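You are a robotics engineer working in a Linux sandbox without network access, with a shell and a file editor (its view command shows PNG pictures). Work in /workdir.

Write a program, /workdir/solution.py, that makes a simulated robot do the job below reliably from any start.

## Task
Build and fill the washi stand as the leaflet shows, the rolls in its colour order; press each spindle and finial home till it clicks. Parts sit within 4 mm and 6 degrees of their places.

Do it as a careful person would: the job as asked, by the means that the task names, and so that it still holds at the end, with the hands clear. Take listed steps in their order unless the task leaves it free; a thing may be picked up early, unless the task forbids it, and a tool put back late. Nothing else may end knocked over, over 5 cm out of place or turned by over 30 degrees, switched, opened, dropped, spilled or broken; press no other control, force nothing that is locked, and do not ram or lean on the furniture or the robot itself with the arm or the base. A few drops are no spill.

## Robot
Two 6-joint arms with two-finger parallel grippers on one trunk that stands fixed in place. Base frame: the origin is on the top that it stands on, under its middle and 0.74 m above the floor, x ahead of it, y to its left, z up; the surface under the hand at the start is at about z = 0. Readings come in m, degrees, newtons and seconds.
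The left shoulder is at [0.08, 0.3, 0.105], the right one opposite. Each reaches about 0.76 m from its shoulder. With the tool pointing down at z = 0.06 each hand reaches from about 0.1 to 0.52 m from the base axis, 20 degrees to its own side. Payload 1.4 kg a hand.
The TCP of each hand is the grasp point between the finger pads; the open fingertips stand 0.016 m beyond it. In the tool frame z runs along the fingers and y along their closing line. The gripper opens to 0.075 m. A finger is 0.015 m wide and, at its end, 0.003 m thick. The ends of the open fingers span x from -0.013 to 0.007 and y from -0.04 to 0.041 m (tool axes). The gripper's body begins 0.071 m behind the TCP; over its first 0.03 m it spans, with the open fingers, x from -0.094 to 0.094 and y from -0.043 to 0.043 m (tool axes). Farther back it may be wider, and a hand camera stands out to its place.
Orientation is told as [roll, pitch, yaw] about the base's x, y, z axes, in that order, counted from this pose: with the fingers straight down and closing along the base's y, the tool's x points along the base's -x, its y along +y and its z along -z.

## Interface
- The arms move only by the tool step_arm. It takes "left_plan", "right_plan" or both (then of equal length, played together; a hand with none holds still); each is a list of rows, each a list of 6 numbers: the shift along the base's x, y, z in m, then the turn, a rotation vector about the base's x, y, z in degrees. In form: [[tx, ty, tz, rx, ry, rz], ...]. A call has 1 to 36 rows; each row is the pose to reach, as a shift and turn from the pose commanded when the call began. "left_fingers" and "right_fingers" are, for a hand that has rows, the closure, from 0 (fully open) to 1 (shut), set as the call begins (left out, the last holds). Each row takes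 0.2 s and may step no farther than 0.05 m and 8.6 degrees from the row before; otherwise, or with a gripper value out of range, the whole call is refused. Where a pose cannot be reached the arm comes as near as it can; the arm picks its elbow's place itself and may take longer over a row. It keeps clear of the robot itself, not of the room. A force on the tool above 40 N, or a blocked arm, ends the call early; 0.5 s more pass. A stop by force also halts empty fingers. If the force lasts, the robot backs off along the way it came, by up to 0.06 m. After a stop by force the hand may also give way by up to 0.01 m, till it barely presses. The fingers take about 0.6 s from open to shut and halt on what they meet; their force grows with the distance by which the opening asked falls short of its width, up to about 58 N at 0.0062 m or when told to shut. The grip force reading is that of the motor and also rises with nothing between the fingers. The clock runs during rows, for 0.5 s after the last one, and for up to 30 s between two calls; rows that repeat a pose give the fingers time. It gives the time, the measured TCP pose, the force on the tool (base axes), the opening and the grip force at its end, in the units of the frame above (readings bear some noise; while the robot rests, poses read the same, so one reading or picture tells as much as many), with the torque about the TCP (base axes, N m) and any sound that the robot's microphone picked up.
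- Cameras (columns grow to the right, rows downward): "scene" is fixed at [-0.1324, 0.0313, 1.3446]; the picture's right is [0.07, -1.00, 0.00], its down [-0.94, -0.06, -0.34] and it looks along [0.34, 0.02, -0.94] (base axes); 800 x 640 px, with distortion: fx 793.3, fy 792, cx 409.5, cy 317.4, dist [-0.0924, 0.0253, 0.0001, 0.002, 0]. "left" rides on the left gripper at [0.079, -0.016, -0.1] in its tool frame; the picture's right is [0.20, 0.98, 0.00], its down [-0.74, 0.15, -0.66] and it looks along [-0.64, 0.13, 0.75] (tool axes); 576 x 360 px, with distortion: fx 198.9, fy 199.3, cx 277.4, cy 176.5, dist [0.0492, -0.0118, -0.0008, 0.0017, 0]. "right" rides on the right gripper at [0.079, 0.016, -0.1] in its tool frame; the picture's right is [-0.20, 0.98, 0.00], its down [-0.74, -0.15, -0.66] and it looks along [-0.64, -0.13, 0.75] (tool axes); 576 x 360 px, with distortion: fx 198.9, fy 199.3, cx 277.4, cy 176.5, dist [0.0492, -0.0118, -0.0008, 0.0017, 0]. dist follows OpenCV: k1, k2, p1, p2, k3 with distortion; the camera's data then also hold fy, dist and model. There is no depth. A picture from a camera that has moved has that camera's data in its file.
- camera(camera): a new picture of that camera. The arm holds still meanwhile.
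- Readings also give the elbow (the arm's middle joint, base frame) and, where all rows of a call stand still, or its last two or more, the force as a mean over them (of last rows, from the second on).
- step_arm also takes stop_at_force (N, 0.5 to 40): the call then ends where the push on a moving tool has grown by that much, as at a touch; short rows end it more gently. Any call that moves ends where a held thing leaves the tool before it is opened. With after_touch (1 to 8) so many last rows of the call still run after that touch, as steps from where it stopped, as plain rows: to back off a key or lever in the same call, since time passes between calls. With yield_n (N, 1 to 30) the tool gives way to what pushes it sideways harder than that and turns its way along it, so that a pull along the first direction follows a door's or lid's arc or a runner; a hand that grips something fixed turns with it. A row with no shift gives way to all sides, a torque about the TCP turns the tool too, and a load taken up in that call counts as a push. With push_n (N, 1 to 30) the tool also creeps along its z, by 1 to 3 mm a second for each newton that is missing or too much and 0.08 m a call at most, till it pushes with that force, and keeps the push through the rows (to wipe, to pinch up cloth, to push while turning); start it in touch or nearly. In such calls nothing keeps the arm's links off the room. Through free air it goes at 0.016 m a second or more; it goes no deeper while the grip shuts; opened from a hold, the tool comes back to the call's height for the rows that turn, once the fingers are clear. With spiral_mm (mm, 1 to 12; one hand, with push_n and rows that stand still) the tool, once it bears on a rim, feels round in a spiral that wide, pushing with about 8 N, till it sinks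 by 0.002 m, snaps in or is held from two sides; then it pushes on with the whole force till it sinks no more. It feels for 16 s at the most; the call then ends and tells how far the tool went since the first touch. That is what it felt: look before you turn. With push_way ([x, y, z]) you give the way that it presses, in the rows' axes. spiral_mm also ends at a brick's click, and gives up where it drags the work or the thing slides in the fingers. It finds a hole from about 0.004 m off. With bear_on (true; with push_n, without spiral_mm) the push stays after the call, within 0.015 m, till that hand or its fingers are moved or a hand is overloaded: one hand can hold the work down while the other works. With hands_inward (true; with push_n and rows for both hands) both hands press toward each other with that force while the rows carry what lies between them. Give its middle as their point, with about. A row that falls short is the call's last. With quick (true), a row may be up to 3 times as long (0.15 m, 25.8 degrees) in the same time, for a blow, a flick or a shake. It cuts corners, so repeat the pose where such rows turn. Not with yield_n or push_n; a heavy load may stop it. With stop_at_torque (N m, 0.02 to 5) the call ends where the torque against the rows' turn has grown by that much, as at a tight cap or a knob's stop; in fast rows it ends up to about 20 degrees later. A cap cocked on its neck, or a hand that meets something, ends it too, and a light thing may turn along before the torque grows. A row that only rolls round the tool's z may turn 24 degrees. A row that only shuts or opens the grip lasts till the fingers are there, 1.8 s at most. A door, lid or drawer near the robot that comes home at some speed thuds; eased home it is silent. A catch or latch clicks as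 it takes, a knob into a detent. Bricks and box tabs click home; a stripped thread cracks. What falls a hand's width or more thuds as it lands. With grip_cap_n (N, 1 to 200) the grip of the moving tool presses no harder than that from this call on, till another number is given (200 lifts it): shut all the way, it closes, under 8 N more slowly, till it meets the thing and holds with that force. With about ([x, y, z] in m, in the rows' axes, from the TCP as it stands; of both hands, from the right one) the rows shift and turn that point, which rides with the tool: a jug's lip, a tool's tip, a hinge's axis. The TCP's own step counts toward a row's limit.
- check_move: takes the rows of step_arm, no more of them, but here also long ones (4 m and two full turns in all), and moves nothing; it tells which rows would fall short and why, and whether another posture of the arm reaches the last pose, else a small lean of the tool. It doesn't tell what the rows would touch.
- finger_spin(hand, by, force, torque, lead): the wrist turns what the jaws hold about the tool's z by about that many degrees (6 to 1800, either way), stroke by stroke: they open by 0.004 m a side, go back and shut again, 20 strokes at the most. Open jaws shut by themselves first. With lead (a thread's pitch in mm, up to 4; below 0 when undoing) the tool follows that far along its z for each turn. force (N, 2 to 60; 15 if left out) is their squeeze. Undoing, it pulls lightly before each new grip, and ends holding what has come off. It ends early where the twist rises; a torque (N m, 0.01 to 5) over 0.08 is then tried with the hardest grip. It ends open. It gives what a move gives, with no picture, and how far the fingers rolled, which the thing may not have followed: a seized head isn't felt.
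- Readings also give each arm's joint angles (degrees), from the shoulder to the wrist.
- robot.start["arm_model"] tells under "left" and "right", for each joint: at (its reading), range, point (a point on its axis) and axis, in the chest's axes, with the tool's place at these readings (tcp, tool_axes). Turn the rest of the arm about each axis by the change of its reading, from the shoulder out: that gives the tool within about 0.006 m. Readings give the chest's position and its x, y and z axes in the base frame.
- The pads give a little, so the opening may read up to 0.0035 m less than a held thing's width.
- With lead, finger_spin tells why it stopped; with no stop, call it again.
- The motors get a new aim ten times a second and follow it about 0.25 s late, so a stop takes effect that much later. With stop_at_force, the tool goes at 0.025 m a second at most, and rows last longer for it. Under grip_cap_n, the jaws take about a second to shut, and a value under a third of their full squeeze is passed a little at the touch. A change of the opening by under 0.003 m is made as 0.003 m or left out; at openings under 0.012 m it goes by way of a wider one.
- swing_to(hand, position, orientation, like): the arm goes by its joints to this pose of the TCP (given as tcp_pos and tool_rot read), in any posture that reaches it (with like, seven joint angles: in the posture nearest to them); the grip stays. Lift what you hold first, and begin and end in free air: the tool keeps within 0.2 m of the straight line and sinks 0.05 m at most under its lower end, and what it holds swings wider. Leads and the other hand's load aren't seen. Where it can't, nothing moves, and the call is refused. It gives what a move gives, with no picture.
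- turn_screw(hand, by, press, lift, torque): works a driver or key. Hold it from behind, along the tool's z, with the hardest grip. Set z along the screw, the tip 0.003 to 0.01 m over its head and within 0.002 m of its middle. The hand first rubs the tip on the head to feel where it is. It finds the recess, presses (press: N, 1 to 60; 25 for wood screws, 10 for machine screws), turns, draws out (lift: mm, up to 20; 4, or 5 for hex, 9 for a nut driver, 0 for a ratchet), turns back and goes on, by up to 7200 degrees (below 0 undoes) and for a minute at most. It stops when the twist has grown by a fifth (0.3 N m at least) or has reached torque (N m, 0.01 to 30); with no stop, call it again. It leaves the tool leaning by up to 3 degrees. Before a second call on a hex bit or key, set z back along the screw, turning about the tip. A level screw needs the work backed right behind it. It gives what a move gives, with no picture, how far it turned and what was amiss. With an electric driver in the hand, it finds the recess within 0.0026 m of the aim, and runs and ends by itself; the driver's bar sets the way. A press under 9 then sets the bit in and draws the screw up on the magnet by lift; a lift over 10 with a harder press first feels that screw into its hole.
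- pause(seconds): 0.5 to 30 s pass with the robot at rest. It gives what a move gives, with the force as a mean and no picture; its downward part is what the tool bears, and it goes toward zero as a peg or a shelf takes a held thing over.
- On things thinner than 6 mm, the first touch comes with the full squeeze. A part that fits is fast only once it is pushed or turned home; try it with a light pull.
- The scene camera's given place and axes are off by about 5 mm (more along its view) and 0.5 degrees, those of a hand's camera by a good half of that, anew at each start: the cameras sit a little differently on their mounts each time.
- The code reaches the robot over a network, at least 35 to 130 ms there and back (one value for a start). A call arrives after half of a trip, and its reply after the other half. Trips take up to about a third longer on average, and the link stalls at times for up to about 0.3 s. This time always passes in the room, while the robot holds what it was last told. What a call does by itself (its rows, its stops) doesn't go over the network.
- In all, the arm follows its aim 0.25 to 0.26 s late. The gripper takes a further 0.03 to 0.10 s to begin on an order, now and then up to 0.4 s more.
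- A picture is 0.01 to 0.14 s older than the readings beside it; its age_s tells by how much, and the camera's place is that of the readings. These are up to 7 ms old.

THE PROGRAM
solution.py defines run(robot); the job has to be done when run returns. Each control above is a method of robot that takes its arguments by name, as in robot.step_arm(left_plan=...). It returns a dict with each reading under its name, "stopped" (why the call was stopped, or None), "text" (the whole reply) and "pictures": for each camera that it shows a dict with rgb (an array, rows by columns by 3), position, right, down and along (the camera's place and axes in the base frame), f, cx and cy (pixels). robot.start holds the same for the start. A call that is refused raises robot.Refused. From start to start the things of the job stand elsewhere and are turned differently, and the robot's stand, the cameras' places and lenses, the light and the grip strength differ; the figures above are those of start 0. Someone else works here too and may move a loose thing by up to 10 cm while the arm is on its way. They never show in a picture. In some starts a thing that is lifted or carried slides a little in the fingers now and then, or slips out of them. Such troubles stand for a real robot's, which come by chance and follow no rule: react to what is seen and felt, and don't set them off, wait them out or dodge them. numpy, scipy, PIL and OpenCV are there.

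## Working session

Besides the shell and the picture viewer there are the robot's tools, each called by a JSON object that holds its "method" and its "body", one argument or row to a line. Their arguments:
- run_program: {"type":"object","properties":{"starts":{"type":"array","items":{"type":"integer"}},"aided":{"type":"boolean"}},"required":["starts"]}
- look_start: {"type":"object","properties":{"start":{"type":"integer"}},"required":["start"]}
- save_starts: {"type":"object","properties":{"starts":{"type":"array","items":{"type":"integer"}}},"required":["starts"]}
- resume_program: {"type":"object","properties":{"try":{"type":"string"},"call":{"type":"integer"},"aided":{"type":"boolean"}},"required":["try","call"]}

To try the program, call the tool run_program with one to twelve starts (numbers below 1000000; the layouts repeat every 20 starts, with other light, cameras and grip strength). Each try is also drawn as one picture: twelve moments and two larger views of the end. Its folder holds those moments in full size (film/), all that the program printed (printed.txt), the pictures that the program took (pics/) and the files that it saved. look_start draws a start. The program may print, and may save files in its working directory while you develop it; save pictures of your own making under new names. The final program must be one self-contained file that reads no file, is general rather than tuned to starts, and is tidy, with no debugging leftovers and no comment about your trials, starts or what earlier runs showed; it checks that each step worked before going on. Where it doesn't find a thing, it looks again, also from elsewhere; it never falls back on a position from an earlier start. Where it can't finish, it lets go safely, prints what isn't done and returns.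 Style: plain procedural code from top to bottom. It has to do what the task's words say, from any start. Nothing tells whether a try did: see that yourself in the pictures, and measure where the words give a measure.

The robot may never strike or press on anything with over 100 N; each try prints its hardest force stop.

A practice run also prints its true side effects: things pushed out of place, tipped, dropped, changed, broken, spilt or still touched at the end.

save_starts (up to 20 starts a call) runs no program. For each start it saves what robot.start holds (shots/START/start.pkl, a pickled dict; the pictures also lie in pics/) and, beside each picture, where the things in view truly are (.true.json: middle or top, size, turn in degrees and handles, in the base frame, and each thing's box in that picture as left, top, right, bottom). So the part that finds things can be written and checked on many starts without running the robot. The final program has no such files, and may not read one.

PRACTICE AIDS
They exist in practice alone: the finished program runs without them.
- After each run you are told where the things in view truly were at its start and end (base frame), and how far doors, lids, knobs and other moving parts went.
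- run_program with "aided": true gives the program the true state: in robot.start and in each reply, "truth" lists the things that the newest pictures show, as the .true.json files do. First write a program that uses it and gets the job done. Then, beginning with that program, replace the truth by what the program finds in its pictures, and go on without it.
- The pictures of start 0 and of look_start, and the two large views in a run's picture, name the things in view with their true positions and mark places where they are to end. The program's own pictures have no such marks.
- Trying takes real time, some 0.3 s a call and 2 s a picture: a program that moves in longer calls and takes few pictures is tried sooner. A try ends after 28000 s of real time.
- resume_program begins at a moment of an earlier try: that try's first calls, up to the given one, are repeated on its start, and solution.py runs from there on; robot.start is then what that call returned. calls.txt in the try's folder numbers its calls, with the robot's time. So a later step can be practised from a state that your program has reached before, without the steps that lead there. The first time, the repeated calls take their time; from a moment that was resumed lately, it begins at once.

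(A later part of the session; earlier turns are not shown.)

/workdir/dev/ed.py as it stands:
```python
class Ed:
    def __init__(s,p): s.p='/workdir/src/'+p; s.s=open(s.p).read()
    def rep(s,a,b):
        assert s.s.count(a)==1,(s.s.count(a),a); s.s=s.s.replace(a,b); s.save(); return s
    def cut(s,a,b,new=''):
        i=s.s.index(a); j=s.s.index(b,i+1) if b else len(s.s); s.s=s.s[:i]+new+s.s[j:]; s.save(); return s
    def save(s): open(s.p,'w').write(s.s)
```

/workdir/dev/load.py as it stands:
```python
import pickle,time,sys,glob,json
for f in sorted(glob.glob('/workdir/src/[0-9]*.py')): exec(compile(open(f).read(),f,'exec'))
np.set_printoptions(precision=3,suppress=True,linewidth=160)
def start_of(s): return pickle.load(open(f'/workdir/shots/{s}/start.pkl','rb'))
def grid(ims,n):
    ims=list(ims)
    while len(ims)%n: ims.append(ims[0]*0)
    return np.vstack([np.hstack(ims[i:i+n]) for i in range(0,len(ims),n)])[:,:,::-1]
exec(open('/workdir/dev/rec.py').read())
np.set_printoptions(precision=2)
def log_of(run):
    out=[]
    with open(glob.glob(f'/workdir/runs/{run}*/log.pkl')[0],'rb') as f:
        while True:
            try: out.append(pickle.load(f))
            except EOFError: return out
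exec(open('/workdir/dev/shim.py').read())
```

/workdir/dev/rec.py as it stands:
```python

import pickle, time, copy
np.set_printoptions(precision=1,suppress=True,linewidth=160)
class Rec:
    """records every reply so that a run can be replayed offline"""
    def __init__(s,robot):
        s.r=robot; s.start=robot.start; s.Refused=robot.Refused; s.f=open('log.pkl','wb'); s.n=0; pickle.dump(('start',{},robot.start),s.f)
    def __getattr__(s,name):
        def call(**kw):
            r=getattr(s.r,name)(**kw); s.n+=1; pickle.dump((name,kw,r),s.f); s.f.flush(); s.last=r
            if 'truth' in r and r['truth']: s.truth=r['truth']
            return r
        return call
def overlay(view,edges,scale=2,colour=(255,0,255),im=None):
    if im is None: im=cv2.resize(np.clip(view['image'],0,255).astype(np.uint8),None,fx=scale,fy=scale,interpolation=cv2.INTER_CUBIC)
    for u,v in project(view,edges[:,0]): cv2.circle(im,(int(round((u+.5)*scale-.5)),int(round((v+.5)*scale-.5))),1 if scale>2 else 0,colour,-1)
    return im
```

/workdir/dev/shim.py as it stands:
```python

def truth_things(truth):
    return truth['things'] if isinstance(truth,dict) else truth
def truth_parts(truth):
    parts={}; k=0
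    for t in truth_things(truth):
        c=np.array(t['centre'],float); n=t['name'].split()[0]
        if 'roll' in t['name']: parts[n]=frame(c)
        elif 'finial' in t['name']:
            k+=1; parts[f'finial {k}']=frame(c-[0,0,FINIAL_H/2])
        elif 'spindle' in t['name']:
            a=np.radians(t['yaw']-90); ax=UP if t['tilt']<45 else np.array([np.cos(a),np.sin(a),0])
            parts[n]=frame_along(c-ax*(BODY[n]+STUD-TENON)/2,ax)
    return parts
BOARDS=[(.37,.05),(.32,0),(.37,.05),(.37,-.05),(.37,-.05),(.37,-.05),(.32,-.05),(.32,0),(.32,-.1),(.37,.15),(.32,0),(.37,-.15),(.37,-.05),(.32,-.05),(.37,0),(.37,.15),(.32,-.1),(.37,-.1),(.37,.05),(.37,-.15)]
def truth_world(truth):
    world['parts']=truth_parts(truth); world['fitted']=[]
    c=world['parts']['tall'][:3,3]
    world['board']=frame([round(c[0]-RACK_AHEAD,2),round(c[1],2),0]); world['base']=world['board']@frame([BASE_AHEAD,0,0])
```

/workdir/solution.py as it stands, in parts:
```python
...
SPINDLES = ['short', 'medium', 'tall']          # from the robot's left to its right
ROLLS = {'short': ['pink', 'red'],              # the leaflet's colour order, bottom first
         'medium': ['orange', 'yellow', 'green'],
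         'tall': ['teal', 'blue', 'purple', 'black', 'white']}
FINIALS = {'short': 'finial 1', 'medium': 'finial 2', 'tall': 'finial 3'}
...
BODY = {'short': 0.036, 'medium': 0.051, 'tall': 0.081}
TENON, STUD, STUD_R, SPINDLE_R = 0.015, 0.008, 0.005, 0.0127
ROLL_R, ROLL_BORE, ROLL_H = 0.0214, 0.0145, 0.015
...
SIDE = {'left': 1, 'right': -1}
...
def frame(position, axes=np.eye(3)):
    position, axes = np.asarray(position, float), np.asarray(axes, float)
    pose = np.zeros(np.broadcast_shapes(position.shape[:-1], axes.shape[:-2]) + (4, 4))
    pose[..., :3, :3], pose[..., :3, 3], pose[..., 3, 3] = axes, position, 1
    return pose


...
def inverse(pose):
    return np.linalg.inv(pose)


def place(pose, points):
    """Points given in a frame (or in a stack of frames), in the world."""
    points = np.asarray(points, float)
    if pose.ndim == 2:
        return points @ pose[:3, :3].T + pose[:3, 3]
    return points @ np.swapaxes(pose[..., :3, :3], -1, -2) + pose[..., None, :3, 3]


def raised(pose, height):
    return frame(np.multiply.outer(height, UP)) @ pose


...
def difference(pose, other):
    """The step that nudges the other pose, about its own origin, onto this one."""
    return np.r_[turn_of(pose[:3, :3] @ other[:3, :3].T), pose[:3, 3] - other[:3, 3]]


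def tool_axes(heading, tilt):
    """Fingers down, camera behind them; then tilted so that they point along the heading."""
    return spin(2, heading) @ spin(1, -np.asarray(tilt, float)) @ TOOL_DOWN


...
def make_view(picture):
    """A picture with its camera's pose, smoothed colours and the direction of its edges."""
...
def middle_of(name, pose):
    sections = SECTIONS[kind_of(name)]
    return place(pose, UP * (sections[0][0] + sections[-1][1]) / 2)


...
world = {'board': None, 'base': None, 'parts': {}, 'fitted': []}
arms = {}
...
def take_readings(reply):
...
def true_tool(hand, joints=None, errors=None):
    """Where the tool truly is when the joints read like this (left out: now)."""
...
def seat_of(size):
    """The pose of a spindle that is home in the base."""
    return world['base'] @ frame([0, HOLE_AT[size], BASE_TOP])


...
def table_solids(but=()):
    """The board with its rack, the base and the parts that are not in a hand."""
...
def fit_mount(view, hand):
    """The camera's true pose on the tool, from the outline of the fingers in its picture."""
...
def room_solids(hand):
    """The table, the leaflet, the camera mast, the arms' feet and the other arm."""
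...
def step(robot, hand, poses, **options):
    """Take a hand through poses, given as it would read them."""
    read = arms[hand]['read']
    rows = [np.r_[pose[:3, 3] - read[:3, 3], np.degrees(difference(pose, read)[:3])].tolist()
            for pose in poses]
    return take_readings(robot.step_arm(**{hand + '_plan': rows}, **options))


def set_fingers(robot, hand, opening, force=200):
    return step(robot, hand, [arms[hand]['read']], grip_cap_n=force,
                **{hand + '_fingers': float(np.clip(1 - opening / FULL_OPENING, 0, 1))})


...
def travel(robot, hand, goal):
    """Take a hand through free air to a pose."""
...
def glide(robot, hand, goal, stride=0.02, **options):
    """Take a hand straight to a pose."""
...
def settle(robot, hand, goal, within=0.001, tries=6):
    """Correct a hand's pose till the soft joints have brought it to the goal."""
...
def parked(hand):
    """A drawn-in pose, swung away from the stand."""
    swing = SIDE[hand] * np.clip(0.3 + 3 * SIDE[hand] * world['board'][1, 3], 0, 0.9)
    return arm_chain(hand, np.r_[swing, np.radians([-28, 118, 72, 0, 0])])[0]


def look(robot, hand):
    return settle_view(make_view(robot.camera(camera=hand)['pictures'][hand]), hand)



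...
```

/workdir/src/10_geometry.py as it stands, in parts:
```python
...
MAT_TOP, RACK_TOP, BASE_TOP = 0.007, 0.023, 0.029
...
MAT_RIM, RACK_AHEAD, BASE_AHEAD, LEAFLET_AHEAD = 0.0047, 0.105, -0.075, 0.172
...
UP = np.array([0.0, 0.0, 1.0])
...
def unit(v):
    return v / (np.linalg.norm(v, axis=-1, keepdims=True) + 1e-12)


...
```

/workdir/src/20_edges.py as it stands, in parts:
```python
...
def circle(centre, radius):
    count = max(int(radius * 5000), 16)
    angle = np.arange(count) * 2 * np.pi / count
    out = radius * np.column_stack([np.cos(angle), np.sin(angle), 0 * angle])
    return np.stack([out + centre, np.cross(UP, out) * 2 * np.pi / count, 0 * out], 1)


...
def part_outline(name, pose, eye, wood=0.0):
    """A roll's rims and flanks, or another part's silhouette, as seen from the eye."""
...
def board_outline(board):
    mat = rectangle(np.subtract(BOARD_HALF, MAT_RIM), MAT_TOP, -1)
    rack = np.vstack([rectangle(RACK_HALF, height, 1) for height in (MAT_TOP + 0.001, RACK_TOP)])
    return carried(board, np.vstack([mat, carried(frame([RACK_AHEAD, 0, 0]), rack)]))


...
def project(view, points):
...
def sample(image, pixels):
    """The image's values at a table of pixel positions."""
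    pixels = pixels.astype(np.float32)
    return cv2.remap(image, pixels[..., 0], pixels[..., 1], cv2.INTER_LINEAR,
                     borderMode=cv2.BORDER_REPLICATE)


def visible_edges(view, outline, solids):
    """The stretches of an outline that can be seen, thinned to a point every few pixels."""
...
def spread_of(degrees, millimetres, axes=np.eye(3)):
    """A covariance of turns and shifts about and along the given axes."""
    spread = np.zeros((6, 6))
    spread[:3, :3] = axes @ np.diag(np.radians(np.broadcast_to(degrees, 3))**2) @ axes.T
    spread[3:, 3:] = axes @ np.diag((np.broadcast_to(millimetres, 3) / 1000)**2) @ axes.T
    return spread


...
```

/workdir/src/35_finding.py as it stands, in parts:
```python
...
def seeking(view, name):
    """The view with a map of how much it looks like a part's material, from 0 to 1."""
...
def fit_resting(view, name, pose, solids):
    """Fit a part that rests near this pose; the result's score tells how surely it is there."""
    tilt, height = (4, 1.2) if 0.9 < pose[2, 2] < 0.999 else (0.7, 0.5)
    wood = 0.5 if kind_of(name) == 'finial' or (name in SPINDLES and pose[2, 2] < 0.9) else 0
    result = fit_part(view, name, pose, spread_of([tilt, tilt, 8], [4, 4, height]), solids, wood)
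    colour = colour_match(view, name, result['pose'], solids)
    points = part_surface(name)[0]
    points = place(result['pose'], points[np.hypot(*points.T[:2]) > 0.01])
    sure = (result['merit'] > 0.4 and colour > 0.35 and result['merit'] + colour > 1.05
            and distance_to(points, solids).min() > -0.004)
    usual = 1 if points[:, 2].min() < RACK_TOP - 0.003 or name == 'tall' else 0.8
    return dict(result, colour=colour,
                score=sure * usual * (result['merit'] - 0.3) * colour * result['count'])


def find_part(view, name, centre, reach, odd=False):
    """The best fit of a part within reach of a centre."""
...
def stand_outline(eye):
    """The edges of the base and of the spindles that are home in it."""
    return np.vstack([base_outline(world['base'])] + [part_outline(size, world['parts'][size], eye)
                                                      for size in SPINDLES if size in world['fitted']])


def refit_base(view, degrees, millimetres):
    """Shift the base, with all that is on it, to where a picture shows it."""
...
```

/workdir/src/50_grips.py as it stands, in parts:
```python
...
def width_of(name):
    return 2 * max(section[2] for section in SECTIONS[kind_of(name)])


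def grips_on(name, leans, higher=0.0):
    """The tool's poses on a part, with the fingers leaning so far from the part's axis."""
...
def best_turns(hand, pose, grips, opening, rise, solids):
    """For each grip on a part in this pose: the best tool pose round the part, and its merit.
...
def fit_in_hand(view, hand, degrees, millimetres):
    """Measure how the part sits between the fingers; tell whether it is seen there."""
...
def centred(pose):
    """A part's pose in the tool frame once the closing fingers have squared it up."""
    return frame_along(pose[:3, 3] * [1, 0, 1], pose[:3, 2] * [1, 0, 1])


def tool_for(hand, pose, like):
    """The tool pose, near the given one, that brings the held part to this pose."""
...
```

```bash
cd /workdir && cat > /tmp/e.py <<'EOF'
exec(open('/workdir/dev/ed.py').read())
e=Ed('35_finding.py')
e.rep('''    points = place(result['pose'], points[np.hypot(*points.T[:2]) > 0.01])
''','''    points = place(result['pose'], points[np.hypot(*points.T[:2]) > 0.01])
    points = np.vstack([points, middle_of(name, result['pose'])])
''')
EOF
python3 /tmp/e.py; cat > dev/x3.py <<'EOF'

def target(name):
    for size in SPINDLES:
        if name==size: return seat_of(size), 0.03
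        if name in ROLLS[size]:
            z=(ROLLS[size].index(name)+.5)*ROLL_H; return raised(seat_of(size),z), BODY[size]+STUD+0.02-z
        if name==FINIALS[size]: return raised(seat_of(size),BODY[size]),0.025
def show(tag,r,h):
    T=true_tool(h); P=T@arms[h]['holds'][1] if arms[h]['holds'] else T
    print(f"[{robot_.n}] {tag}: t {r['t']} pos",P[:3,3]*1000,'ax',np.degrees(P[:2,2]),'F',arms[h]['force'],'w',r[h+'_width'],r[h+'_grasp_force'],r['stopped'],{k:v for k,v in r.items() if k.split('_')[0] not in ('left','right','t','chest position','chest axes','text','pictures','stopped','truth')})
def lk(robot,h,tag=''):
    v=look(robot,h); r=v['result']; print(f'  [{robot.n}] look',tag,r['count'],round(r['share'],2),np.degrees(r['step'][:3]),r['step'][3:]*1000); return v
def calib(robot,h):
    M=world['base'][:3,3]; az=np.arctan2(M[1]-0.3*SIDE[h],M[0]-0.06)
    for dx,dy,z,dh,tilt in [(0,0,0.16,0,25),(-0.02,0.05,0.10,35,15),(-0.02,-0.05,0.10,-35,30)]:
        travel(robot,h,frame(M+[dx,dy,z],tool_axes(az+np.radians(dh),np.radians(tilt)))); lk(robot,h,'cal')
def plan(name,h,leans=LEANS):
    G=grips_on(name,leans); sol=table_solids([name])+room_solids(h)
    a,ma=best_turns(h,world['parts'][name],G,width_of(name)+0.014,HOVER,sol)
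    P,rise=target(name); b,mb=best_turns(h,P,G,width_of(name)+0.012,rise,sol)
    m=np.minimum(ma,mb)-(0.3*np.abs(leans-0.2) if world['parts'][name][2,2]>.8 else 0.5*np.abs(np.abs(leans)-0.8)); k=m.argmax()
    print('plan',name,h,round(m[k],2),np.degrees(leans[k]))
    return a[k],b[k]
def pick(robot,h,name,force,leans=LEANS):
    a,b=plan(name,h,leans)
    set_fingers(robot,h,width_of(name)+0.014)
    travel(robot,h,raised(a,HOVER))
    v=lk(robot,h,'hover'); old=world['parts'][name]
    f=find_part(v,name,middle_of(name,old),0.05); print('  found',f['score'],f.get('merit'),f.get('colour'),(middle_of(name,f['pose'])-middle_of(name,old))*1000)
    world['parts'][name]=f['pose']; a,b=plan(name,h,leans)
    travel(robot,h,raised(a,0.03))
    v=lk(robot,h,'near'); old=world['parts'][name]
    f=fit_resting(seeking(v,name),name,old,table_solids([name])); print('  refit',f['score'],f['merit'],f['colour'],f['step'][3:]*1000,np.degrees(f['step'][:3]))
    world['parts'][name]=f['pose']; a=f['motion']@a
    settle(robot,h,raised(a,0.02)); r=glide(robot,h,a); settle(robot,h,a); show('at part',robot.last,h); print('  off',difference(a,true_tool(h))[3:]*1000)
    r=set_fingers(robot,h,0,force); arms[h]['holds']=name,centred(inverse(true_tool(h))@world['parts'][name]); show('shut',r,h)
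    r=glide(robot,h,raised(true_tool(h),HOVER)); show('lifted',r,h)
    v=lk(robot,h,'lifted'); f=fit_in_hand(v,h,4,2); print('  in hand',f['count'],round(f['share'],2),round(f['merit'],2),np.degrees(f['step'][:3]),f['step'][3:]*1000)
    return b
def aim(robot,h,name,b,up):
    v=lk(robot,h,f'aim {up}'); B=world['base'].copy(); ok=refit_base(v,0.3,1); f=fit_in_hand(v,h,2,1)
    print('  base',ok,(world['base']-B)[:2,3]*1000,'in hand',f['count'],round(f['share'],2),np.degrees(f['step'][:3]),f['step'][3:]*1000)
    g=tool_for(h,raised(target(name)[0],up),b); print('  off',difference(g,true_tool(h))[3:]*1000,np.degrees(difference(g,true_tool(h))[:3])); return g
def over(robot,h,name,b):
    P,rise=target(name)
    travel(robot,h,tool_for(h,raised(P,rise),b))
    g=aim(robot,h,name,b,rise-0.008); settle(robot,h,g,0.0007)
    g=aim(robot,h,name,b,rise-0.011); settle(robot,h,g,0.0005); print('  off',difference(g,true_tool(h))[3:]*1000); show('over',robot.last,h)
def let_go(robot,h,name):
    r=set_fingers(robot,h,width_of(name)+0.012); arms[h]['holds']=None; world['parts'][name]=target(name)[0]
    r=glide(robot,h,raised(true_tool(h),target(name)[1]+0.02)); show('away',r,h); return lk(robot,h,'after')
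def tr(robot,word):
    for t in truth_things(robot.truth):
        if word in t['name']: print('  TRUTH',t['name'],t['centre'],t['tilt'])
def begin(robot):
    global robot_
    robot=robot_=Rec(robot); take_readings(robot.start); truth_world(robot.start['truth']); robot.truth=robot.start['truth']
    world['grey']['scene']=np.ones(3)
    for h in SIDE: fit_mount(make_view(h,robot.start['pictures'][h]),h)
    for h in SIDE: travel(robot,h,parked(h))
    return robot
EOF
cat > dev/x4.py <<'EOF'
def run(robot):
    robot=begin(robot)
    h='left' if world['board'][1,3]>0 else 'right'
    calib(robot,h)
    name='tall'
    b=pick(robot,h,name,200); over(robot,h,name,b)
    for k in range(14):
        r=step(robot,h,[raised(arms[h]['read'],-0.003)]*2); show('down',r,h)
        if k in (7,13): aim(robot,h,name,b,0); tr(robot,'tall')
    print(r['text'])
    r=step(robot,h,[arms[h]['read']]*8,push_n=28,push_way=[0,0,-1]); show('push',r,h); print(r['text'][-400:])
    aim(robot,h,name,b,0); tr(robot,'tall')
    let_go(robot,h,name); tr(robot,'tall'); world['fitted'].append(name)
    name='teal'
    b=pick(robot,h,name,14); over(robot,h,name,b)
    for up in (0.07,0.05,0.03,0.015,0.002):
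        r=glide(robot,h,tool_for(h,raised(target(name)[0],up),b)); show('thread',r,h)
    aim(robot,h,name,b,0); let_go(robot,h,name); tr(robot,'teal')
EOF
cat src/*.py dev/rec.py dev/shim.py dev/x3.py dev/x4.py > solution.py
```

```text
(no output)
```

{"method": "run_program", "body": {
  "starts": [0,4],
  "aided": true
}}

```text
start 0: the program crashed; ended at 54 s after 50 calls; force stops 0; side effects: none; picture: runs/007_start0/film.png
truly, at the start (base frame, m): pink washi roll middle [0.393, 0.138, 0.015], turned 109.0 degrees; red washi roll middle [0.471, 0.395, 0.013], turned 11.0 degrees; orange washi roll middle [0.357, -0.281, 0.015], turned 11.0 degrees; yellow washi roll middle [0.27, 0.222, 0.015], turned 132.0 degrees; green washi roll middle [0.494, -0.128, 0.015], turned -5.0 degrees; teal washi roll middle [0.398, -0.024, 0.015], turned -98.0 degrees; blue washi roll middle [0.196, 0.231, 0.012], turned -16.0 degrees; purple washi roll middle [0.171, -0.037, 0.008], turned -93.0 degrees; black washi roll middle [0.273, -0.295, 0.013], turned 31.0 degrees; white washi roll middle [0.459, 0.241, 0.015], turned -8.0 degrees; short beech spindle middle [0.433, -0.133, 0.02], turned -89.0 degrees; walnut finial middle [0.237, 0.409, 0.012], turned -144.0 degrees; medium beech spindle middle [0.375, 0.254, 0.02], turned -164.0 degrees; walnut finial middle [0.109, -0.116, 0.012], turned 28.0 degrees; tall beech spindle middle [0.475, 0.05, 0.06], turned 90.0 degrees; walnut finial middle [0.37, -0.111, 0.019], turned 83.0 degrees
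truly, at the end (base frame, m): pink washi roll middle [0.393, 0.138, 0.015], turned 109.0 degrees; red washi roll middle [0.471, 0.395, 0.013], turned 11.0 degrees; orange washi roll middle [0.357, -0.281, 0.015], turned 11.0 degrees; green washi roll middle [0.494, -0.128, 0.015], turned -5.0 degrees; teal washi roll middle [0.398, -0.024, 0.015], turned -98.0 degrees; purple washi roll middle [0.171, -0.037, 0.008], turned -93.0 degrees; black washi roll middle [0.273, -0.295, 0.013], turned 31.0 degrees; white washi roll middle [0.459, 0.241, 0.015], turned -8.0 degrees; short beech spindle middle [0.43, -0.138, 0.02], turned -117.0 degrees; walnut finial middle [0.237, 0.409, 0.012], turned -144.0 degrees; medium beech spindle middle [0.372, 0.253, 0.02], turned -165.0 degrees; walnut finial middle [0.109, -0.116, 0.012], turned 28.0 degrees; tall beech spindle middle [0.317, -0.081, 0.037], turned -110.0 degrees; walnut finial middle [0.372, -0.113, 0.019], turned 85.0 degrees; marble base middle [0.295, 0.05, 0.018], turned -90.0 degrees; tape project board middle [0.37, 0.05, 0.012], turned -90.0 degrees
torque: [0.26, 0.19, 0.01]
left_width: 0.0241
left_grasp_force: 58.3
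left_joint angles: [54.4, 13.6, 0.0, 95.1, 43.2, 89.9, 5.5]
left_elbow: [0.1079, 0.2331, 0.3617]
right_tcp_pos: [0.2318, -0.3264, 0.157]
right_tool_rot: [0.0, -17.7, -8.6]
right_wrist_force: [0.8, 0.2, -0.2]
right_ft_torque: [0.0, 0.07, -0.01]
right_width: 0.075
right_grasp_force: 0.0
right_joint angles: [-8.7, -27.6, 0.0, 117.6, 72.3, 90.0, -0.1]
right_elbow: [-0.041, -0.284, 0.339]
left joints allow a turn about the tool's z of: [130.0, -110.0]
chest position: [0.0001, 0.0001, 0.1049]
chest axes: [[1.0, 0.0, 0.0001], [0.0, 1.0, 0.0], [-0.0001, 0.0, 1.0]]
[45] push: t 49.6 pos [333.2 -76.8  18.8] ax [-7.1  8.7] F [ 0.8 -1.4 13.4] w 0.0241 57.7 None {"left joints allow a turn about the tool's z of": [130.0, -110.0]}
.0, 0.6]
right_mean force: [0.78, 0.37, 0.55]
right_ft_torque: [0.02, 0.06, 0.01]
right_width: 0.075
right_grasp_force: 0.2
right_joint angles: [-8.7, -27.6, 0.0, 117.6, 72.3, 90.0, -0.1]
right_elbow: [-0.041, -0.284, 0.339]
left joints allow a turn about the tool's z of: [130.0, -110.0]
chest position: [0.0001, 0.0001, 0.1049]
chest axes: [[1.0, 0.0, 0.0001], [0.0, 1.0, 0.0], [-0.0001, 0.0, 1.0]]
  [46] look aim 0 501 0.7 [ 0.2  0.4 -0.1] [-3.7  0.2 -1.3]
  base True [-0.  0.] in hand 54 0.5 [ 0.5 -0.4  0.1] [ 0.1  0.2 -1.4]
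  off [-32.6  38.   13.6] [ 8.5  7.9 -0.5]
  TRUTH tall beech spindle [0.316, -0.053, 0.064] 44
[48] away: t 52.3 pos [290.6 -20.8  71. ] ax [ 13.4 -16. ] F [ 0.5 -0.2 -0.6] w 0.0372 0.1 None {"left joints allow a turn about the tool's z of": [130.0, -110.0]}
  [49] look after 579 0.72 [-0.3 -0.2 -0.1] [-0.1 -1.7  1.9]
  TRUTH tall beech spindle [0.317, -0.081, 0.037] 119
plan teal left 0.85 29.999999999999996
Traceback (most recent call last):
  File "solution.py", line 1211, in run
    b=pick(robot,h,name,14); over(robot,h,name,b)
  File "solution.py", line 1162, in pick
    travel(robot,h,raised(a,HOVER))
    ~~~~~~^^^^^^^^^^^^^^^^^^^^^^^^^
  File "solution.py", line 1000, in travel
    tools = arm_chain(hand, through(route(hand, goal), 200))[0]
                                    ~~~~~^^^^^^^^^^^^
  File "solution.py", line 995, in route
    raise Failed(f'the {hand} arm has no clear way')
<run_path>.Failed: the left arm has no clear way

start 4: the program ran to its end; ended at 85 s after 81 calls; force stops 0; side effects: none; picture: runs/007_start4/film.png
truly, at the start (base frame, m): pink washi roll middle [0.35, -0.23, 0.015], turned 164.0 degrees; red washi roll middle [0.268, 0.117, 0.015], turned 174.0 degrees; orange washi roll middle [0.369, -0.33, 0.015], turned -85.0 degrees; yellow washi roll middle [0.266, 0.249, 0.015], turned 47.0 degrees; green washi roll middle [0.494, -0.199, 0.015], turned 68.0 degrees; teal washi roll middle [0.355, 0.165, 0.015], turned 129.0 degrees; blue washi roll middle [0.202, 0.175, 0.013], turned 9.0 degrees; purple washi roll middle [0.381, -0.409, 0.011], turned 20.0 degrees; black washi roll middle [0.305, -0.326, 0.015], turned -161.0 degrees; white washi roll middle [0.403, -0.005, 0.015], turned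 -135.0 degrees; short beech spindle middle [0.41, -0.258, 0.02], turned 125.0 degrees; walnut finial middle [0.511, 0.301, 0.016], turned -154.0 degrees; medium beech spindle middle [0.465, 0.078, 0.02], turned -129.0 degrees; tall beech spindle middle [0.475, -0.05, 0.06], turned 90.0 degrees; walnut finial middle [0.392, -0.112, 0.019], turned 78.0 degrees; tape project board middle [0.37, -0.05, 0.012], turned -90.0 degrees
truly, at the end (base frame, m): pink washi roll middle [0.35, -0.23, 0.015], turned 164.0 degrees; red washi roll middle [0.268, 0.117, 0.015], turned 174.0 degrees; orange washi roll middle [0.369, -0.33, 0.015], turned -85.0 degrees; yellow washi roll middle [0.266, 0.249, 0.015], turned 47.0 degrees; green washi roll middle [0.494, -0.199, 0.015], turned 68.0 degrees; teal washi roll middle [0.294, -0.129, 0.037], turned 110.0 degrees; blue washi roll middle [0.202, 0.175, 0.013], turned 9.0 degrees; purple washi roll middle [0.381, -0.409, 0.011], turned 20.0 degrees; white washi roll middle [0.403, -0.005, 0.015], turned -135.0 degrees; short beech spindle middle [0.408, -0.252, 0.02], turned 110.0 degrees; walnut finial middle [0.511, 0.301, 0.016], turned -154.0 degrees; medium beech spindle middle [0.464, 0.075, 0.02], turned -107.0 degrees; tall beech spindle middle [0.295, -0.128, 0.066], turned 101.0 degrees; walnut finial middle [0.392, -0.112, 0.019], turned 78.0 degrees; marble base middle [0.295, -0.05, 0.018], turned -90.0 degrees; tape project board middle [0.37, -0.05, 0.012], turned -90.0 degrees
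[-0.4 -0.5 -0.3] [-0.1  0.1 -2. ]
[62] at part: t 65.2 pos [350.  157.6  26.5] ax [15.  24.8] F [-1.6 -1.8  0.4] w 0.0565 0.0 None {"right joints allow a turn about the tool's z of": [120.0, -110.0]}
  off [-0.1 -0.   0.4]
[63] shut: t 67.0 pos [354.1 165.   14.3] ax [-0.3 -0.1] F [-1.  -1.3  0.3] w 0.0425 15.0 None {"right joints allow a turn about the tool's z of": [120.0, -110.0]}
[64] lifted: t 68.3 pos [353.7 163.9  64.2] ax [-0.   0.4] F [-1.8 -2.8 -2.2] w 0.0428 15.4 None {"right joints allow a turn about the tool's z of": [120.0, -110.0]}
  [65] look lifted 187 0.79 [ 0.3 -0.   0. ] [-0.6  1.3  1.9]
  in hand 114 0.72 0.8 [ 0.5 -0.2  0. ] [1.2 1.4 0.9]
  [67] look aim 0.0935 548 0.82 [-0.   0.1 -0.2] [ 1.7 -1.2  0.1]
  base True [0. 0.] in hand 112 0.96 [ 0.1 -0.2 -0. ] [ 0.1 -0.   0. ]
  off [  0.7  -1.5 -11.1] [-0.5  0.5 -0.1]
  [70] look aim 0.09050000000000001 524 0.89 [-0.   0.  -0.1] [ 0.3 -0.3  0.1]
  base True [-0.  0.] in hand 113 0.91 [ 0. -0. -0.] [-0. -0. -0.]
  off [ 0.3 -0.7 -2.7] [-0.1  0.1 -0. ]
  off [-0.2  0.4 -0. ]
[72] over: t 76.4 pos [ 295.2 -128.3  127. ] ax [-0.1  0.1] F [-1.   0.3  0.8] w 0.0425 14.8 None {"right joints allow a turn about the tool's z of": [130.0, -120.0]}
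[73] thread: t 77.6 pos [ 295.5 -127.8  106.8] ax [-0.2 -0.1] F [0.4 0.  1.3] w 0.0425 15.0 None {"right joints allow a turn about the tool's z of": [130.0, -120.0]}
[74] thread: t 78.7 pos [ 295.  -128.3   85.7] ax [0.3 0. ] F [-0.1  0.1  0.3] w 0.0425 15.0 None {"right joints allow a turn about the tool's z of": [130.0, -120.0]}
[75] thread: t 79.7 pos [ 295.7 -128.2   66.4] ax [-0.2 -0.1] F [0.9 1.6 1. ] w 0.0425 14.7 None {"right joints allow a turn about the tool's z of": [130.0, -120.0]}
[76] thread: t 80.7 pos [ 294.8 -127.5   51.8] ax [0.2 0.1] F [2.4 2.2 2.1] w 0.0425 15.4 None {"right joints allow a turn about the tool's z of": [130.0, -120.0]}
[77] thread: t 81.6 pos [ 295.1 -127.9   38.4] ax [-0.   0.1] F [ 1.1  1.2 -0.3] w 0.0425 15.1 None {"right joints allow a turn about the tool's z of": [130.0, -120.0]}
  [78] look aim 0 518 0.9 [ 0.  -0.1 -0. ] [0.  0.8 0.2]
  base True [-0.1  0. ] in hand 84 0.76 [ 0.4 -0.5 -0. ] [ 0.1 -0.  -0. ]
  off [-0.6  0.4 -1.7] [-0.4  0.4 -0. ]
[80] away: t 85.0 pos [ 287.  -134.3  170.1] ax [21.5 18. ] F [-0.5 -0.5 -0.8] w 0.0547 0.1 None {"right joints allow a turn about the tool's z of": [130.0, -120.0]}
  [81] look after 611 0.7 [-0. -0.  0.] [ 0.3 -0.5  0. ]
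  TRUTH teal washi roll [0.294, -0.129, 0.037] 0
```

```bash
cd /workdir && sed -i 's/{k:v for k,v in r.items() if k.split/{k:v for k,v in r.items() if "joints" not in k and "mean" not in k and k.split/' dev/x3.py; for s in 0 4; do echo == $s; grep -v -E '^(left|right|chest|t:)' runs/007_start$s/printed.txt | sed 's/{".*//' | cut -c1-150 | head -52; done
```

```text
== 0
  [4] look cal 596 0.72 [-2.   0.8  0.8] [-1.3 -1.6  1.5]
  [6] look cal 587 0.85 [ 0.2  0.2 -0.1] [0.4 0.6 0.1]
  [8] look cal 480 0.7 [-0.3 -0.1 -0.1] [-1.9 -1.3  0.4]
plan tall left 0.99 25.0
  [11] look hover 450 0.8 [-0.   0.3 -0.2] [ 1.   1.3 -2.5]
  found 35.19800330584381 0.6835668 0.9867203 [-0.4 -1.3 -0.1]
plan tall left 0.98 25.0
  [13] look near 521 0.76 [-0.   0.1  0. ] [0.4 0.4 0.3]
  refit 39.330240001893685 0.68239963 0.98895335 [0.1 0.2 0. ] [ 0.   0.1 -0.1]
[17] at part: t 22.9 pos [467.9  52.5  88.1] ax [ 21.4 -11.2] F [ 2.1 -1.9  1. ] w 0.039 0.1 None 
  off [-0.  -0.1  0.9]
[18] shut: t 23.9 pos [474.7  49.2  23. ] ax [-0.2 -0.5] F [-1.2  0.7  0.2] w 0.0243 58.0 None 
[19] lifted: t 25.3 pos [475.2  48.3  78.7] ax [-0.2 -0.5] F [-9.6  6.2 -4.5] w 0.0243 58.3 None 
  [20] look lifted 459 0.81 [-0.1  0.2 -0.3] [ 0.1 -0.3 -1.1]
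  in hand 76 0.93 0.78 [-1.9 -3.2 -0.1] [-0.1 -0.  -2. ]
  [22] look aim 0.022 673 0.55 [-0.3 -0.4  0.1] [-1.2 -0.2  2.1]
  base True [-0.1  0. ] in hand 78 0.92 [ 0.3  0.1 -0. ] [ 0.1 -0.1  0. ]
  off [-1.2  0.2 -4. ] [-0.6 -1.   0.4]
  [25] look aim 0.019 596 0.65 [-0.2 -0.2 -0. ] [-0.7 -0.4  0.9]
  base True [-0.  0.] in hand 77 0.92 [-0. -0.  0.] [ 0.1 -0.  -0.1]
  off [ 0.3 -2.  -1.9] [-0.1  0.1 -0.2]
  off [-0.   0.4  0.1]
[28] over: t 33.0 pos [294.7 -28.4  47.9] ax [0.2 0. ] F [ 0.3 -0.8  0. ] w 0.0243 58.1 None 
[29] down: t 34.0 pos [294.1 -27.4  44.4] ax [ 0.3 -0.1] F [ 0.1 -0.7  0.5] w 0.0243 57.9 None 
[30] down: t 34.9 pos [293.9 -27.8  42.1] ax [0.2 0. ] F [-0.8 -0.5  0.1] w 0.0243 57.4 None 
[31] down: t 35.9 pos [293.7 -28.   42. ] ax [0.2 0.2] F [ 0.7 -1.9  2. ] w 0.0243 58.0 None 
[32] down: t 36.9 pos [293.8 -27.9  41.9] ax [0.2 0.2] F [ 1.6 -3.5  4.9] w 0.0243 57.6 None 
[33] down: t 37.9 pos [293.9 -28.   41.7] ax [-0.1  0.5] F [ 0.7 -1.9  4.9] w 0.0243 57.7 None 
[34] down: t 38.9 pos [293.7 -28.3  41.5] ax [-0.2  0.8] F [ 0.5 -0.7  6.8] w 0.0243 57.8 None 
[35] down: t 39.9 pos [293.9 -28.2  41.3] ax [-0.5  1.1] F [-0.4  0.9  8. ] w 0.0243 58.0 None 
[36] down: t 40.9 pos [294.2 -28.4  41.5] ax [-0.6  1.4] F [-1.1  0.6  7.4] w 0.0243 57.5 None 
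  [37] look aim 0 592 0.65 [-0.1 -0.1  0.2] [0.8 0.1 0.1]
  base True [-0.  0.] in hand 66 0.85 [ 1.6  1.2 -0. ] [ 0.2 -0.1  1.4]
  off [  2.6  -1.7 -13.5] [-0.4 -0.7  0.3]
  TRUTH tall beech spindle [0.292, -0.026, 0.081] 3
[38] down: t 42.2 pos [292.3 -27.4  42.6] ax [0.3 0. ] F [-1.   1.7  9.1] w 0.0243 58.0 None 
[39] down: t 43.1 pos [293.  -28.7  42.2] ax [0.2 0.2] F [-0.8  1.2  9.6] w 0.0241 58.0 None 
[40] down: t 44.1 pos [294.7 -30.8  42.1] ax [-0.2  0.8] F [-0.5  0.2 11.1] w 0.0241 58.2 None 
[41] down: t 45.1 pos [297.2 -34.2  41.9] ax [-0.7  1.5] F [ 0.3  1.  11.9] w 0.0241 58.1 None 
[42] down: t 46.1 pos [301.7 -39.2  40.9] ax [-1.5  2.6] F [ 0.3  1.8 11.9] w 0.0241 57.7 None 
[43] down: t 47.1 pos [303.7 -42.4  40.4] ax [-2.   3.2] F [-1.1  0.2 11.6] w 0.0241 58.3 None 
  [44] look aim 0 553 0.61 [-0.  0.  0.] [-0.5 -0.4 -0.4]
  base True [-0. -0.] in hand 69 0.46 [1.1 0.3 0. ] [ 0.3 -0.3  1.7]
  off [ -6.6   9.6 -12.7] [2.  1.6 0.2]
  TRUTH tall beech spindle [0.298, -0.033, 0.08] 13
[45] push: t 49.6 pos [333.2 -76.8  18.8] ax [-7.1  8.7] F [ 0.8 -1.4 13.4] w 0.0241 57.7 None 
.0, 0.6]
  [46] look aim 0 501 0.7 [ 0.2  0.4 -0.1] [-3.7  0.2 -1.3]
  base True [-0.  0.] in hand 54 0.5 [ 0.5 -0.4  0.1] [ 0.1  0.2 -1.4]
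  off [-32.6  38.   13.6] [ 8.5  7.9 -0.5]
  TRUTH tall beech spindle [0.316, -0.053, 0.064] 44
[48] away: t 52.3 pos [290.6 -20.8  71. ] ax [ 13.4 -16. ] F [ 0.5 -0.2 -0.6] w 0.0372 0.1 None 
== 4
  [4] look cal 569 0.68 [ 0.3 -1.9  2.3] [0.6 6.1 2. ]
  [6] look cal 545 0.61 [0.2 0.1 0.2] [-0.9  1.9  0.5]
  [8] look cal 643 0.86 [-0.2  0.1 -0.3] [ 0.5 -1.7  0.8]
plan tall right 0.99 25.0
  [11] look hover 423 0.8 [0.1 0.4 0.1] [ 2.2 -2.4 -2.2]
  found 33.75054682865493 0.6693171 0.99333 [-0.6  1.  -0.1]
plan tall right 0.99 25.0
  [13] look near 515 0.76 [0.1 0.2 0. ] [ 0.7 -0.3 -0.4]
  refit 31.71485273230749 0.6302596 0.99000084 [ 0.5  0.1 -0. ] [-0.3 -0.1 -0.3]
[17] at part: t 22.1 pos [467.9 -52.3  87.8] ax [21.2 11.7] F [ 0.6  0.3 -0.2] w 0.0389 0.2 None 
  off [ 0.2 -0.2  1.1]
[18] shut: t 23.1 pos [474.9 -48.7  22.9] ax [-0.2  0.2] F [ 0.  -0.2  0.3] w 0.0241 56.0 None 
[19] lifted: t 24.5 pos [474.4 -49.3  76.5] ax [-0.4  0.3] F [-2.1 -1.6 -2.4] w 0.0241 56.1 None 
  [20] look lifted 434 0.8 [0.1 0.3 0.2] [-0.2  0.5 -1.2]
  in hand 77 0.95 0.78 [ 2.1 -2.9  0.1] [-0.6 -0.3 -0.7]
  [22] look aim 0.022 517 0.85 [-0.2 -0.   0.1] [ 0.3 -0.5 -0.6]
  base True [-0.1  0. ] in hand 78 0.95 [-0.  0.  0.] [-0.2 -0.2  0.1]
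  off [-0.6 -0.3 -8.3] [ 0.2 -0.8  0.4]
  [25] look aim 0.019 502 0.89 [-0.1 -0.  -0.1] [ 0.6 -0.8 -0.3]
  base True [-0.1  0. ] in hand 79 0.94 [0.1 0.1 0. ] [-0.1 -0.1  0.2]
  off [ 0.7 -0.4 -3.1] [-0.1 -0.1 -0.3]
  off [-0.5  0.   0.2]
[31] over: t 35.0 pos [ 295.6 -128.    47.8] ax [-0.1 -0. ] F [ 0.1  0.7 -0.8] w 0.0245 56.0 None 
[32] down: t 36.0 pos [ 296.5 -127.    47.2] ax [-0.3 -0.2] F [0.3 0.4 0.8] w 0.0245 55.7 None 
[33] down: t 36.9 pos [ 296.1 -127.7   43.6] ax [-0.2 -0.1] F [0.3 1.  0.8] w 0.0245 55.5 None 
[34] down: t 37.9 pos [ 296.3 -127.8   40.9] ax [-0.2 -0.1] F [0.6 0.9 0.6] w 0.0245 59.1 None 
[35] down: t 38.9 pos [ 297.6 -127.    39.2] ax [-0.5 -0.3] F [1.1 1.3 1. ] w 0.0245 55.6 None 
[36] down: t 39.8 pos [ 297.8 -127.    36.2] ax [-0.5 -0.3] F [-0.7  0.3  0.4] w 0.0245 56.1 None 
[37] down: t 40.8 pos [ 298.1 -127.1   33.1] ax [-0.6 -0.3] F [ 0.8 -0.8  0.6] w 0.0245 55.6 None 
[38] down: t 41.8 pos [ 297.5 -127.    30.3] ax [-0.7 -0.3] F [0.6 0.5 1.1] w 0.0245 57.6 None 
[39] down: t 42.7 pos [ 297.7 -127.5   27.4] ax [-0.6 -0.2] F [0.7 0.7 1.1] w 0.0245 55.7 None 
  [40] look aim 0 509 0.89 [-0.1  0.  -0.1] [ 0.9 -0.4 -0.5]
  base True [-0.  0.] in hand 66 0.8 [-0.9  0.6 -0. ] [ 0.1 -0.1  0.5]
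  off [-1.5 -0.9  0.4] [ 0.5 -0.  -0. ]
  TRUTH tall beech spindle [0.296, -0.127, 0.068] 3
[41] down: t 44.0 pos [ 296.4 -127.8   27.9] ax [-0.1  0.6] F [1.5 1.1 5.5] w 0.0245 55.8 None 
[42] down: t 44.9 pos [ 296.7 -127.8   27.6] ax [-0.2  0.4] F [1.  0.7 7.2] w 0.0245 55.4 None 
[43] down: t 45.9 pos [ 296.6 -127.6   27.3] ax [-0.3  0.4] F [1.2 0.8 7.7] w 0.0245 55.5 None 
[44] down: t 46.9 pos [ 296.9 -127.6   27. ] ax [-0.4  0.2] F [ 0.2 -0.1 10.3] w 0.0245 56.1 None 
[45] down: t 47.8 pos [ 297.  -127.5   26.8] ax [-0.9 -0. ] F [-1.2 -1.  10.4] w 0.0245 56.2 None 
[46] down: t 48.8 pos [ 295.7 -128.7   25.7] ax [-0.7  0. ] F [-2.7 -1.8 12.7] w 0.0245 56.0 None 
  [47] look aim 0 505 0.87 [-0.1  0.  -0. ] [ 0.3 -0.1 -1.1]
  base True [-0. -0.] in hand 50 0.94 [ 0.2 -0.5  0. ] [ 0.  -0.  -0.5]
  off [0.4 0.5 2.8] [-0.4  1.2  0.1]
  TRUTH tall beech spindle [0.295, -0.128, 0.066] 0
heard: snap
[48] push: t 51.2 pos [ 297.2 -127.1   22. ] ax [-2.4 -1.2] F [-7.8 -5.2 26.3] w 0.0245 55.5 None 
  [49] look aim 0 503 0.82 [-0.5  0.3 -0. ] [ 0.2  0.3 -4. ]
  base True [-0. -0.] in hand 51 0.96 [-0.5  0.5 -0. ] [-0.1 -0.1  0.1]
  off [0.3 0.6 3.4] [-1.3  2.2  0.1]
  TRUTH tall beech spindle [0.295, -0.128, 0.066] 0
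[51] away: t 53.8 pos [ 291.9 -131.8  100.9] ax [16.4 13.2] F [-1.3 -1.9 -2.3] w 0.0374 0.0 None 
```

```bash
cd /workdir && ls runs/007_start0/pics | head -20; cat > /tmp/a.py <<'EOF'
exec(open('/workdir/dev/load.py').read())
ims=[]
for run,ks in (('007_start0',(25,37)),('007_start4',(25,40))):
    L=log_of(run)
    for k in ks:
        p=list(L[k][2]['pictures'].values())[0]; ims.append(cv2.resize(p['rgb'][90:250,180:390],None,fx=2.5,fy=2.5,interpolation=cv2.INTER_CUBIC))
print({k:v for k,v in L[46][2].items() if k not in('text','truth')}); print(L[25][2].keys(), {k:v for k,v in p.items() if k!='rgb'})
cv2.imwrite('v/a.png',grid(ims,2))
EOF
python3 /tmp/a.py
```

```text
000_left.json
000_left.png
000_right.json
000_right.png
000_scene.json
000_scene.png
005_left.json
005_left.png
007_left.json
007_left.png
010_left.json
010_left.png
013_left.json
013_left.png
016_left.json
016_left.png
024_left.json
024_left.png
026_left.json
026_left.png
{'stopped': None, 't': 48.8, 'left_tcp_pos': [0.2309, 0.3259, 0.1558], 'left_tool_rot': [0.2, -17.8, 8.4], 'left_wrist_force': [-0.5, -0.2, 0.7], 'left_ft_torque': [0.03, 0.03, 0.01], 'left_width': 0.0749, 'left_grasp_force': 0.1, 'left_joint angles': [-8.4, -27.9, 0.0, 118.0, 72.2, 90.2, 0.0], 'left_elbow': [-0.0431, 0.2849, 0.3382], 'right_tcp_pos': [0.2927, -0.1275, 0.0955], 'right_tool_rot': [-1.8, -24.2, 43.0], 'right_wrist_force': [-2.7, -1.8, 12.7], 'right_ft_torque': [-0.07, 0.12, -0.01], 'right_width': 0.0245, 'right_grasp_force': 56.0, 'right_joint angles': [37.0, -8.5, 0.0, 119.9, 44.4, 89.3, -5.4], 'right_elbow': [0.045, -0.3111, 0.366], "right joints allow a turn about the tool's z of": [130.0, -120.0], 'chest position': [0.0, 0.0001, 0.1051], 'chest axes': [[1.0, 0.0, 0.0001], [0.0, 1.0, 0.0], [-0.0001, 0.0, 1.0]], 'heard':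 'snap', 'pictures': {}}
dict_keys(['stopped', 'text', 'taken', 'truth', 'pictures']) {'position': array([ 0.2 , -0.19,  0.16]), 'right': array([-0.52,  0.85,  0.05]), 'down': array([0.4 , 0.19, 0.9 ]), 'along': array([ 0.76,  0.49, -0.43]), 'f': 198.9, 'cx': 277.4, 'cy': 176.5, 'fy': 199.3, 'dist': array([ 0.05, -0.01, -0.  ,  0.  ,  0.  ]), 'model': 'radial', 'age_s': 0.032}
```

View /workdir/v/a.png

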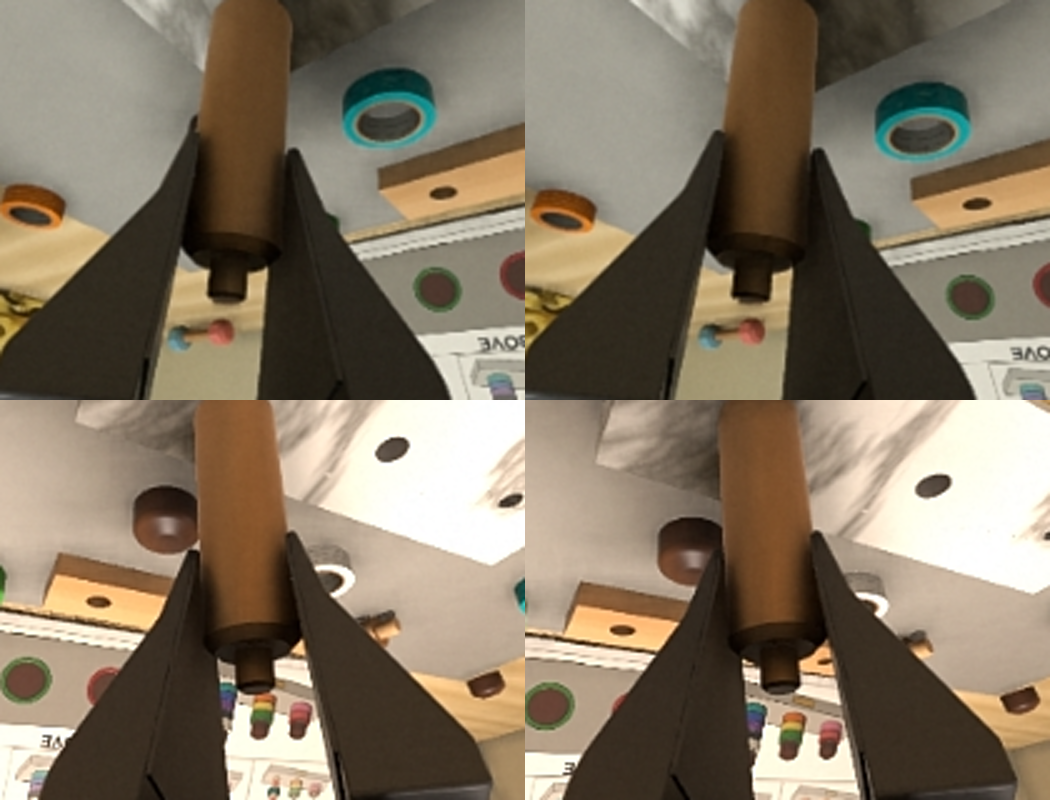

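```bash
cd /workdir && cat > dev/play.py <<'EOF'
"""replay a recorded run through the current code: returns recorded replies whatever is asked"""
class Done(Exception): pass
class Play:
    class Refused(Exception): pass
    def __init__(s,run,stop=10**9): s.L=log_of(run); s.start=s.L[0][2]; s.n=0; s.stop=stop; s.truth=s.start.get('truth'); s.last=s.start
    def __getattr__(s,name):
        def call(**kw):
            if s.n+1>=min(len(s.L),s.stop+1): raise Done('end')
            s.n+=1; n,k,r=s.L[s.n]
            if n!=name: raise Done(f'diverged at {s.n}: {name} vs {n}')
            s.last=r
            if r.get('truth'): s.truth=r['truth']
            return r
        return call
EOF
cat > /tmp/a.py <<'EOF'
exec(open('/workdir/dev/load.py').read()); exec(open('/workdir/dev/play.py').read())
exec(open('/workdir/dev/x3.py').read()); exec(open('/workdir/dev/x4.py').read())
Rec=lambda r:r
ims=[]; f0=fit_in_hand
def fit_in_hand(v,h,a,b):
    r=f0(v,h,a,b)
    if robot_.n in (25,37):
        eye=v['camera'][:3,3]; name,held=arms[h]['holds']; P=v['tool']@held
        im=overlay(v,visible_edges(v,np.vstack([board_outline(world['board']),stand_outline(eye)]),table_solids()),3,(0,255,0))
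        im=overlay(v,part_outline(name,P,eye)[::2],3,im=im); ims.append(im[:690,560:1140])
        C=np.linalg.inv(r['told']+np.linalg.inv(spread_of([0.6,a,0.6],[b,0.5,b],v['tool'][:3,:3]))); print(np.degrees(np.sqrt(np.diag(C)[:3])),np.sqrt(np.diag(C)[3:])*1000)
    return r
import io,contextlib
try: run(Play('007_start0',38))
except Done as e: print(e)
cv2.imwrite('v/a.png',grid(ims,2))
EOF
python3 /tmp/a.py | tail -3
```

```text
  TRUTH tall beech spindle [0.292, -0.026, 0.081] 3
[38] down: t 42.2 pos [292.35 -27.39  42.58] ax [0.31 0.01] F [-1.   1.7  9.1] w 0.0243 58.0 None {}
end
```

View /workdir/v/a.png

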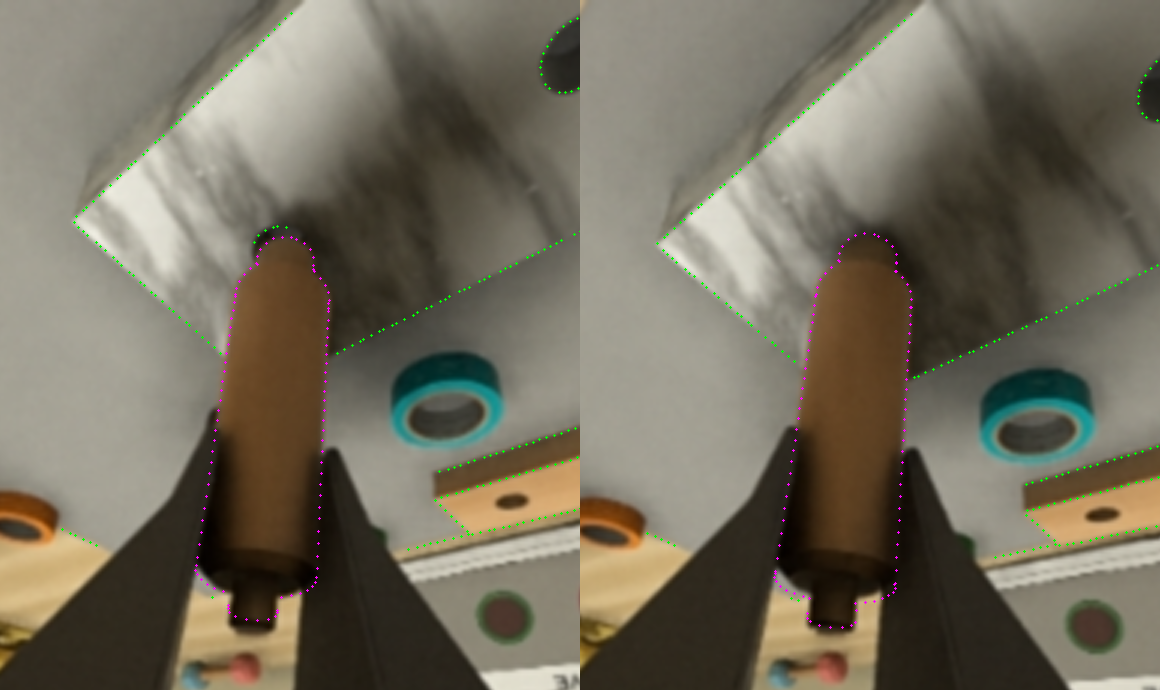

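```bash
cd /workdir && cat > /tmp/a.py <<'EOF'
exec(open('/workdir/dev/load.py').read()); exec(open('/workdir/dev/play.py').read())
exec(open('/workdir/dev/x3.py').read()); exec(open('/workdir/dev/x4.py').read())
Rec=lambda r:r
V={}; l0=look
def look(robot,h):
    v=l0(robot,h); V[robot.n]=v; return v
import io,contextlib
with contextlib.redirect_stdout(io.StringIO()):
    try: run(Play('007_start4'))
    except Done as e: print(e)
pickle.dump((V,world),open('/tmp/V.pkl','wb'))
def rectify(v,P,zs=(-0.003,0.095),res=0.00016):
    eye=place(inverse(P),v['camera'][:3,3]); side=unit(np.cross(UP,eye))
    z,r=np.mgrid[zs[1]:zs[0]:-res,-0.018:0.018:res]
    pts=place(P,z[...,None]*UP+r[...,None]*side)
    im=np.clip(sample(v['image'],project(v,pts))*1.5,0,255).astype(np.uint8)
    o=part_outline('tall',P,v['camera'][:3,3])[:,0]; o=place(inverse(P),o); n=unit(eye*[1,1,0])
    q=eye+(o-eye)*((-eye@n)/((o-eye)@n))[:,None]
    for p in q: cv2.circle(im,(int(round((p@side+0.018)/res)),int(round((zs[1]-p[2])/res))),1,(255,0,255),-1)
    return im
print(list(V))
rack=world['board']@frame([RACK_AHEAD,0,RACK_TOP])
ims=[rectify(V[k],rack) for k in (11,13)]+[rectify(V[k],seat_of('tall')) for k in (52,67,81)]
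cv2.imwrite('v/a.png',grid(ims,5))
EOF
python3 /tmp/a.py | tail -3
```

```text
[4, 6, 8, 11, 13, 20, 22, 25, 40, 47, 49, 52, 55, 57, 65, 67, 70, 78, 81]
```

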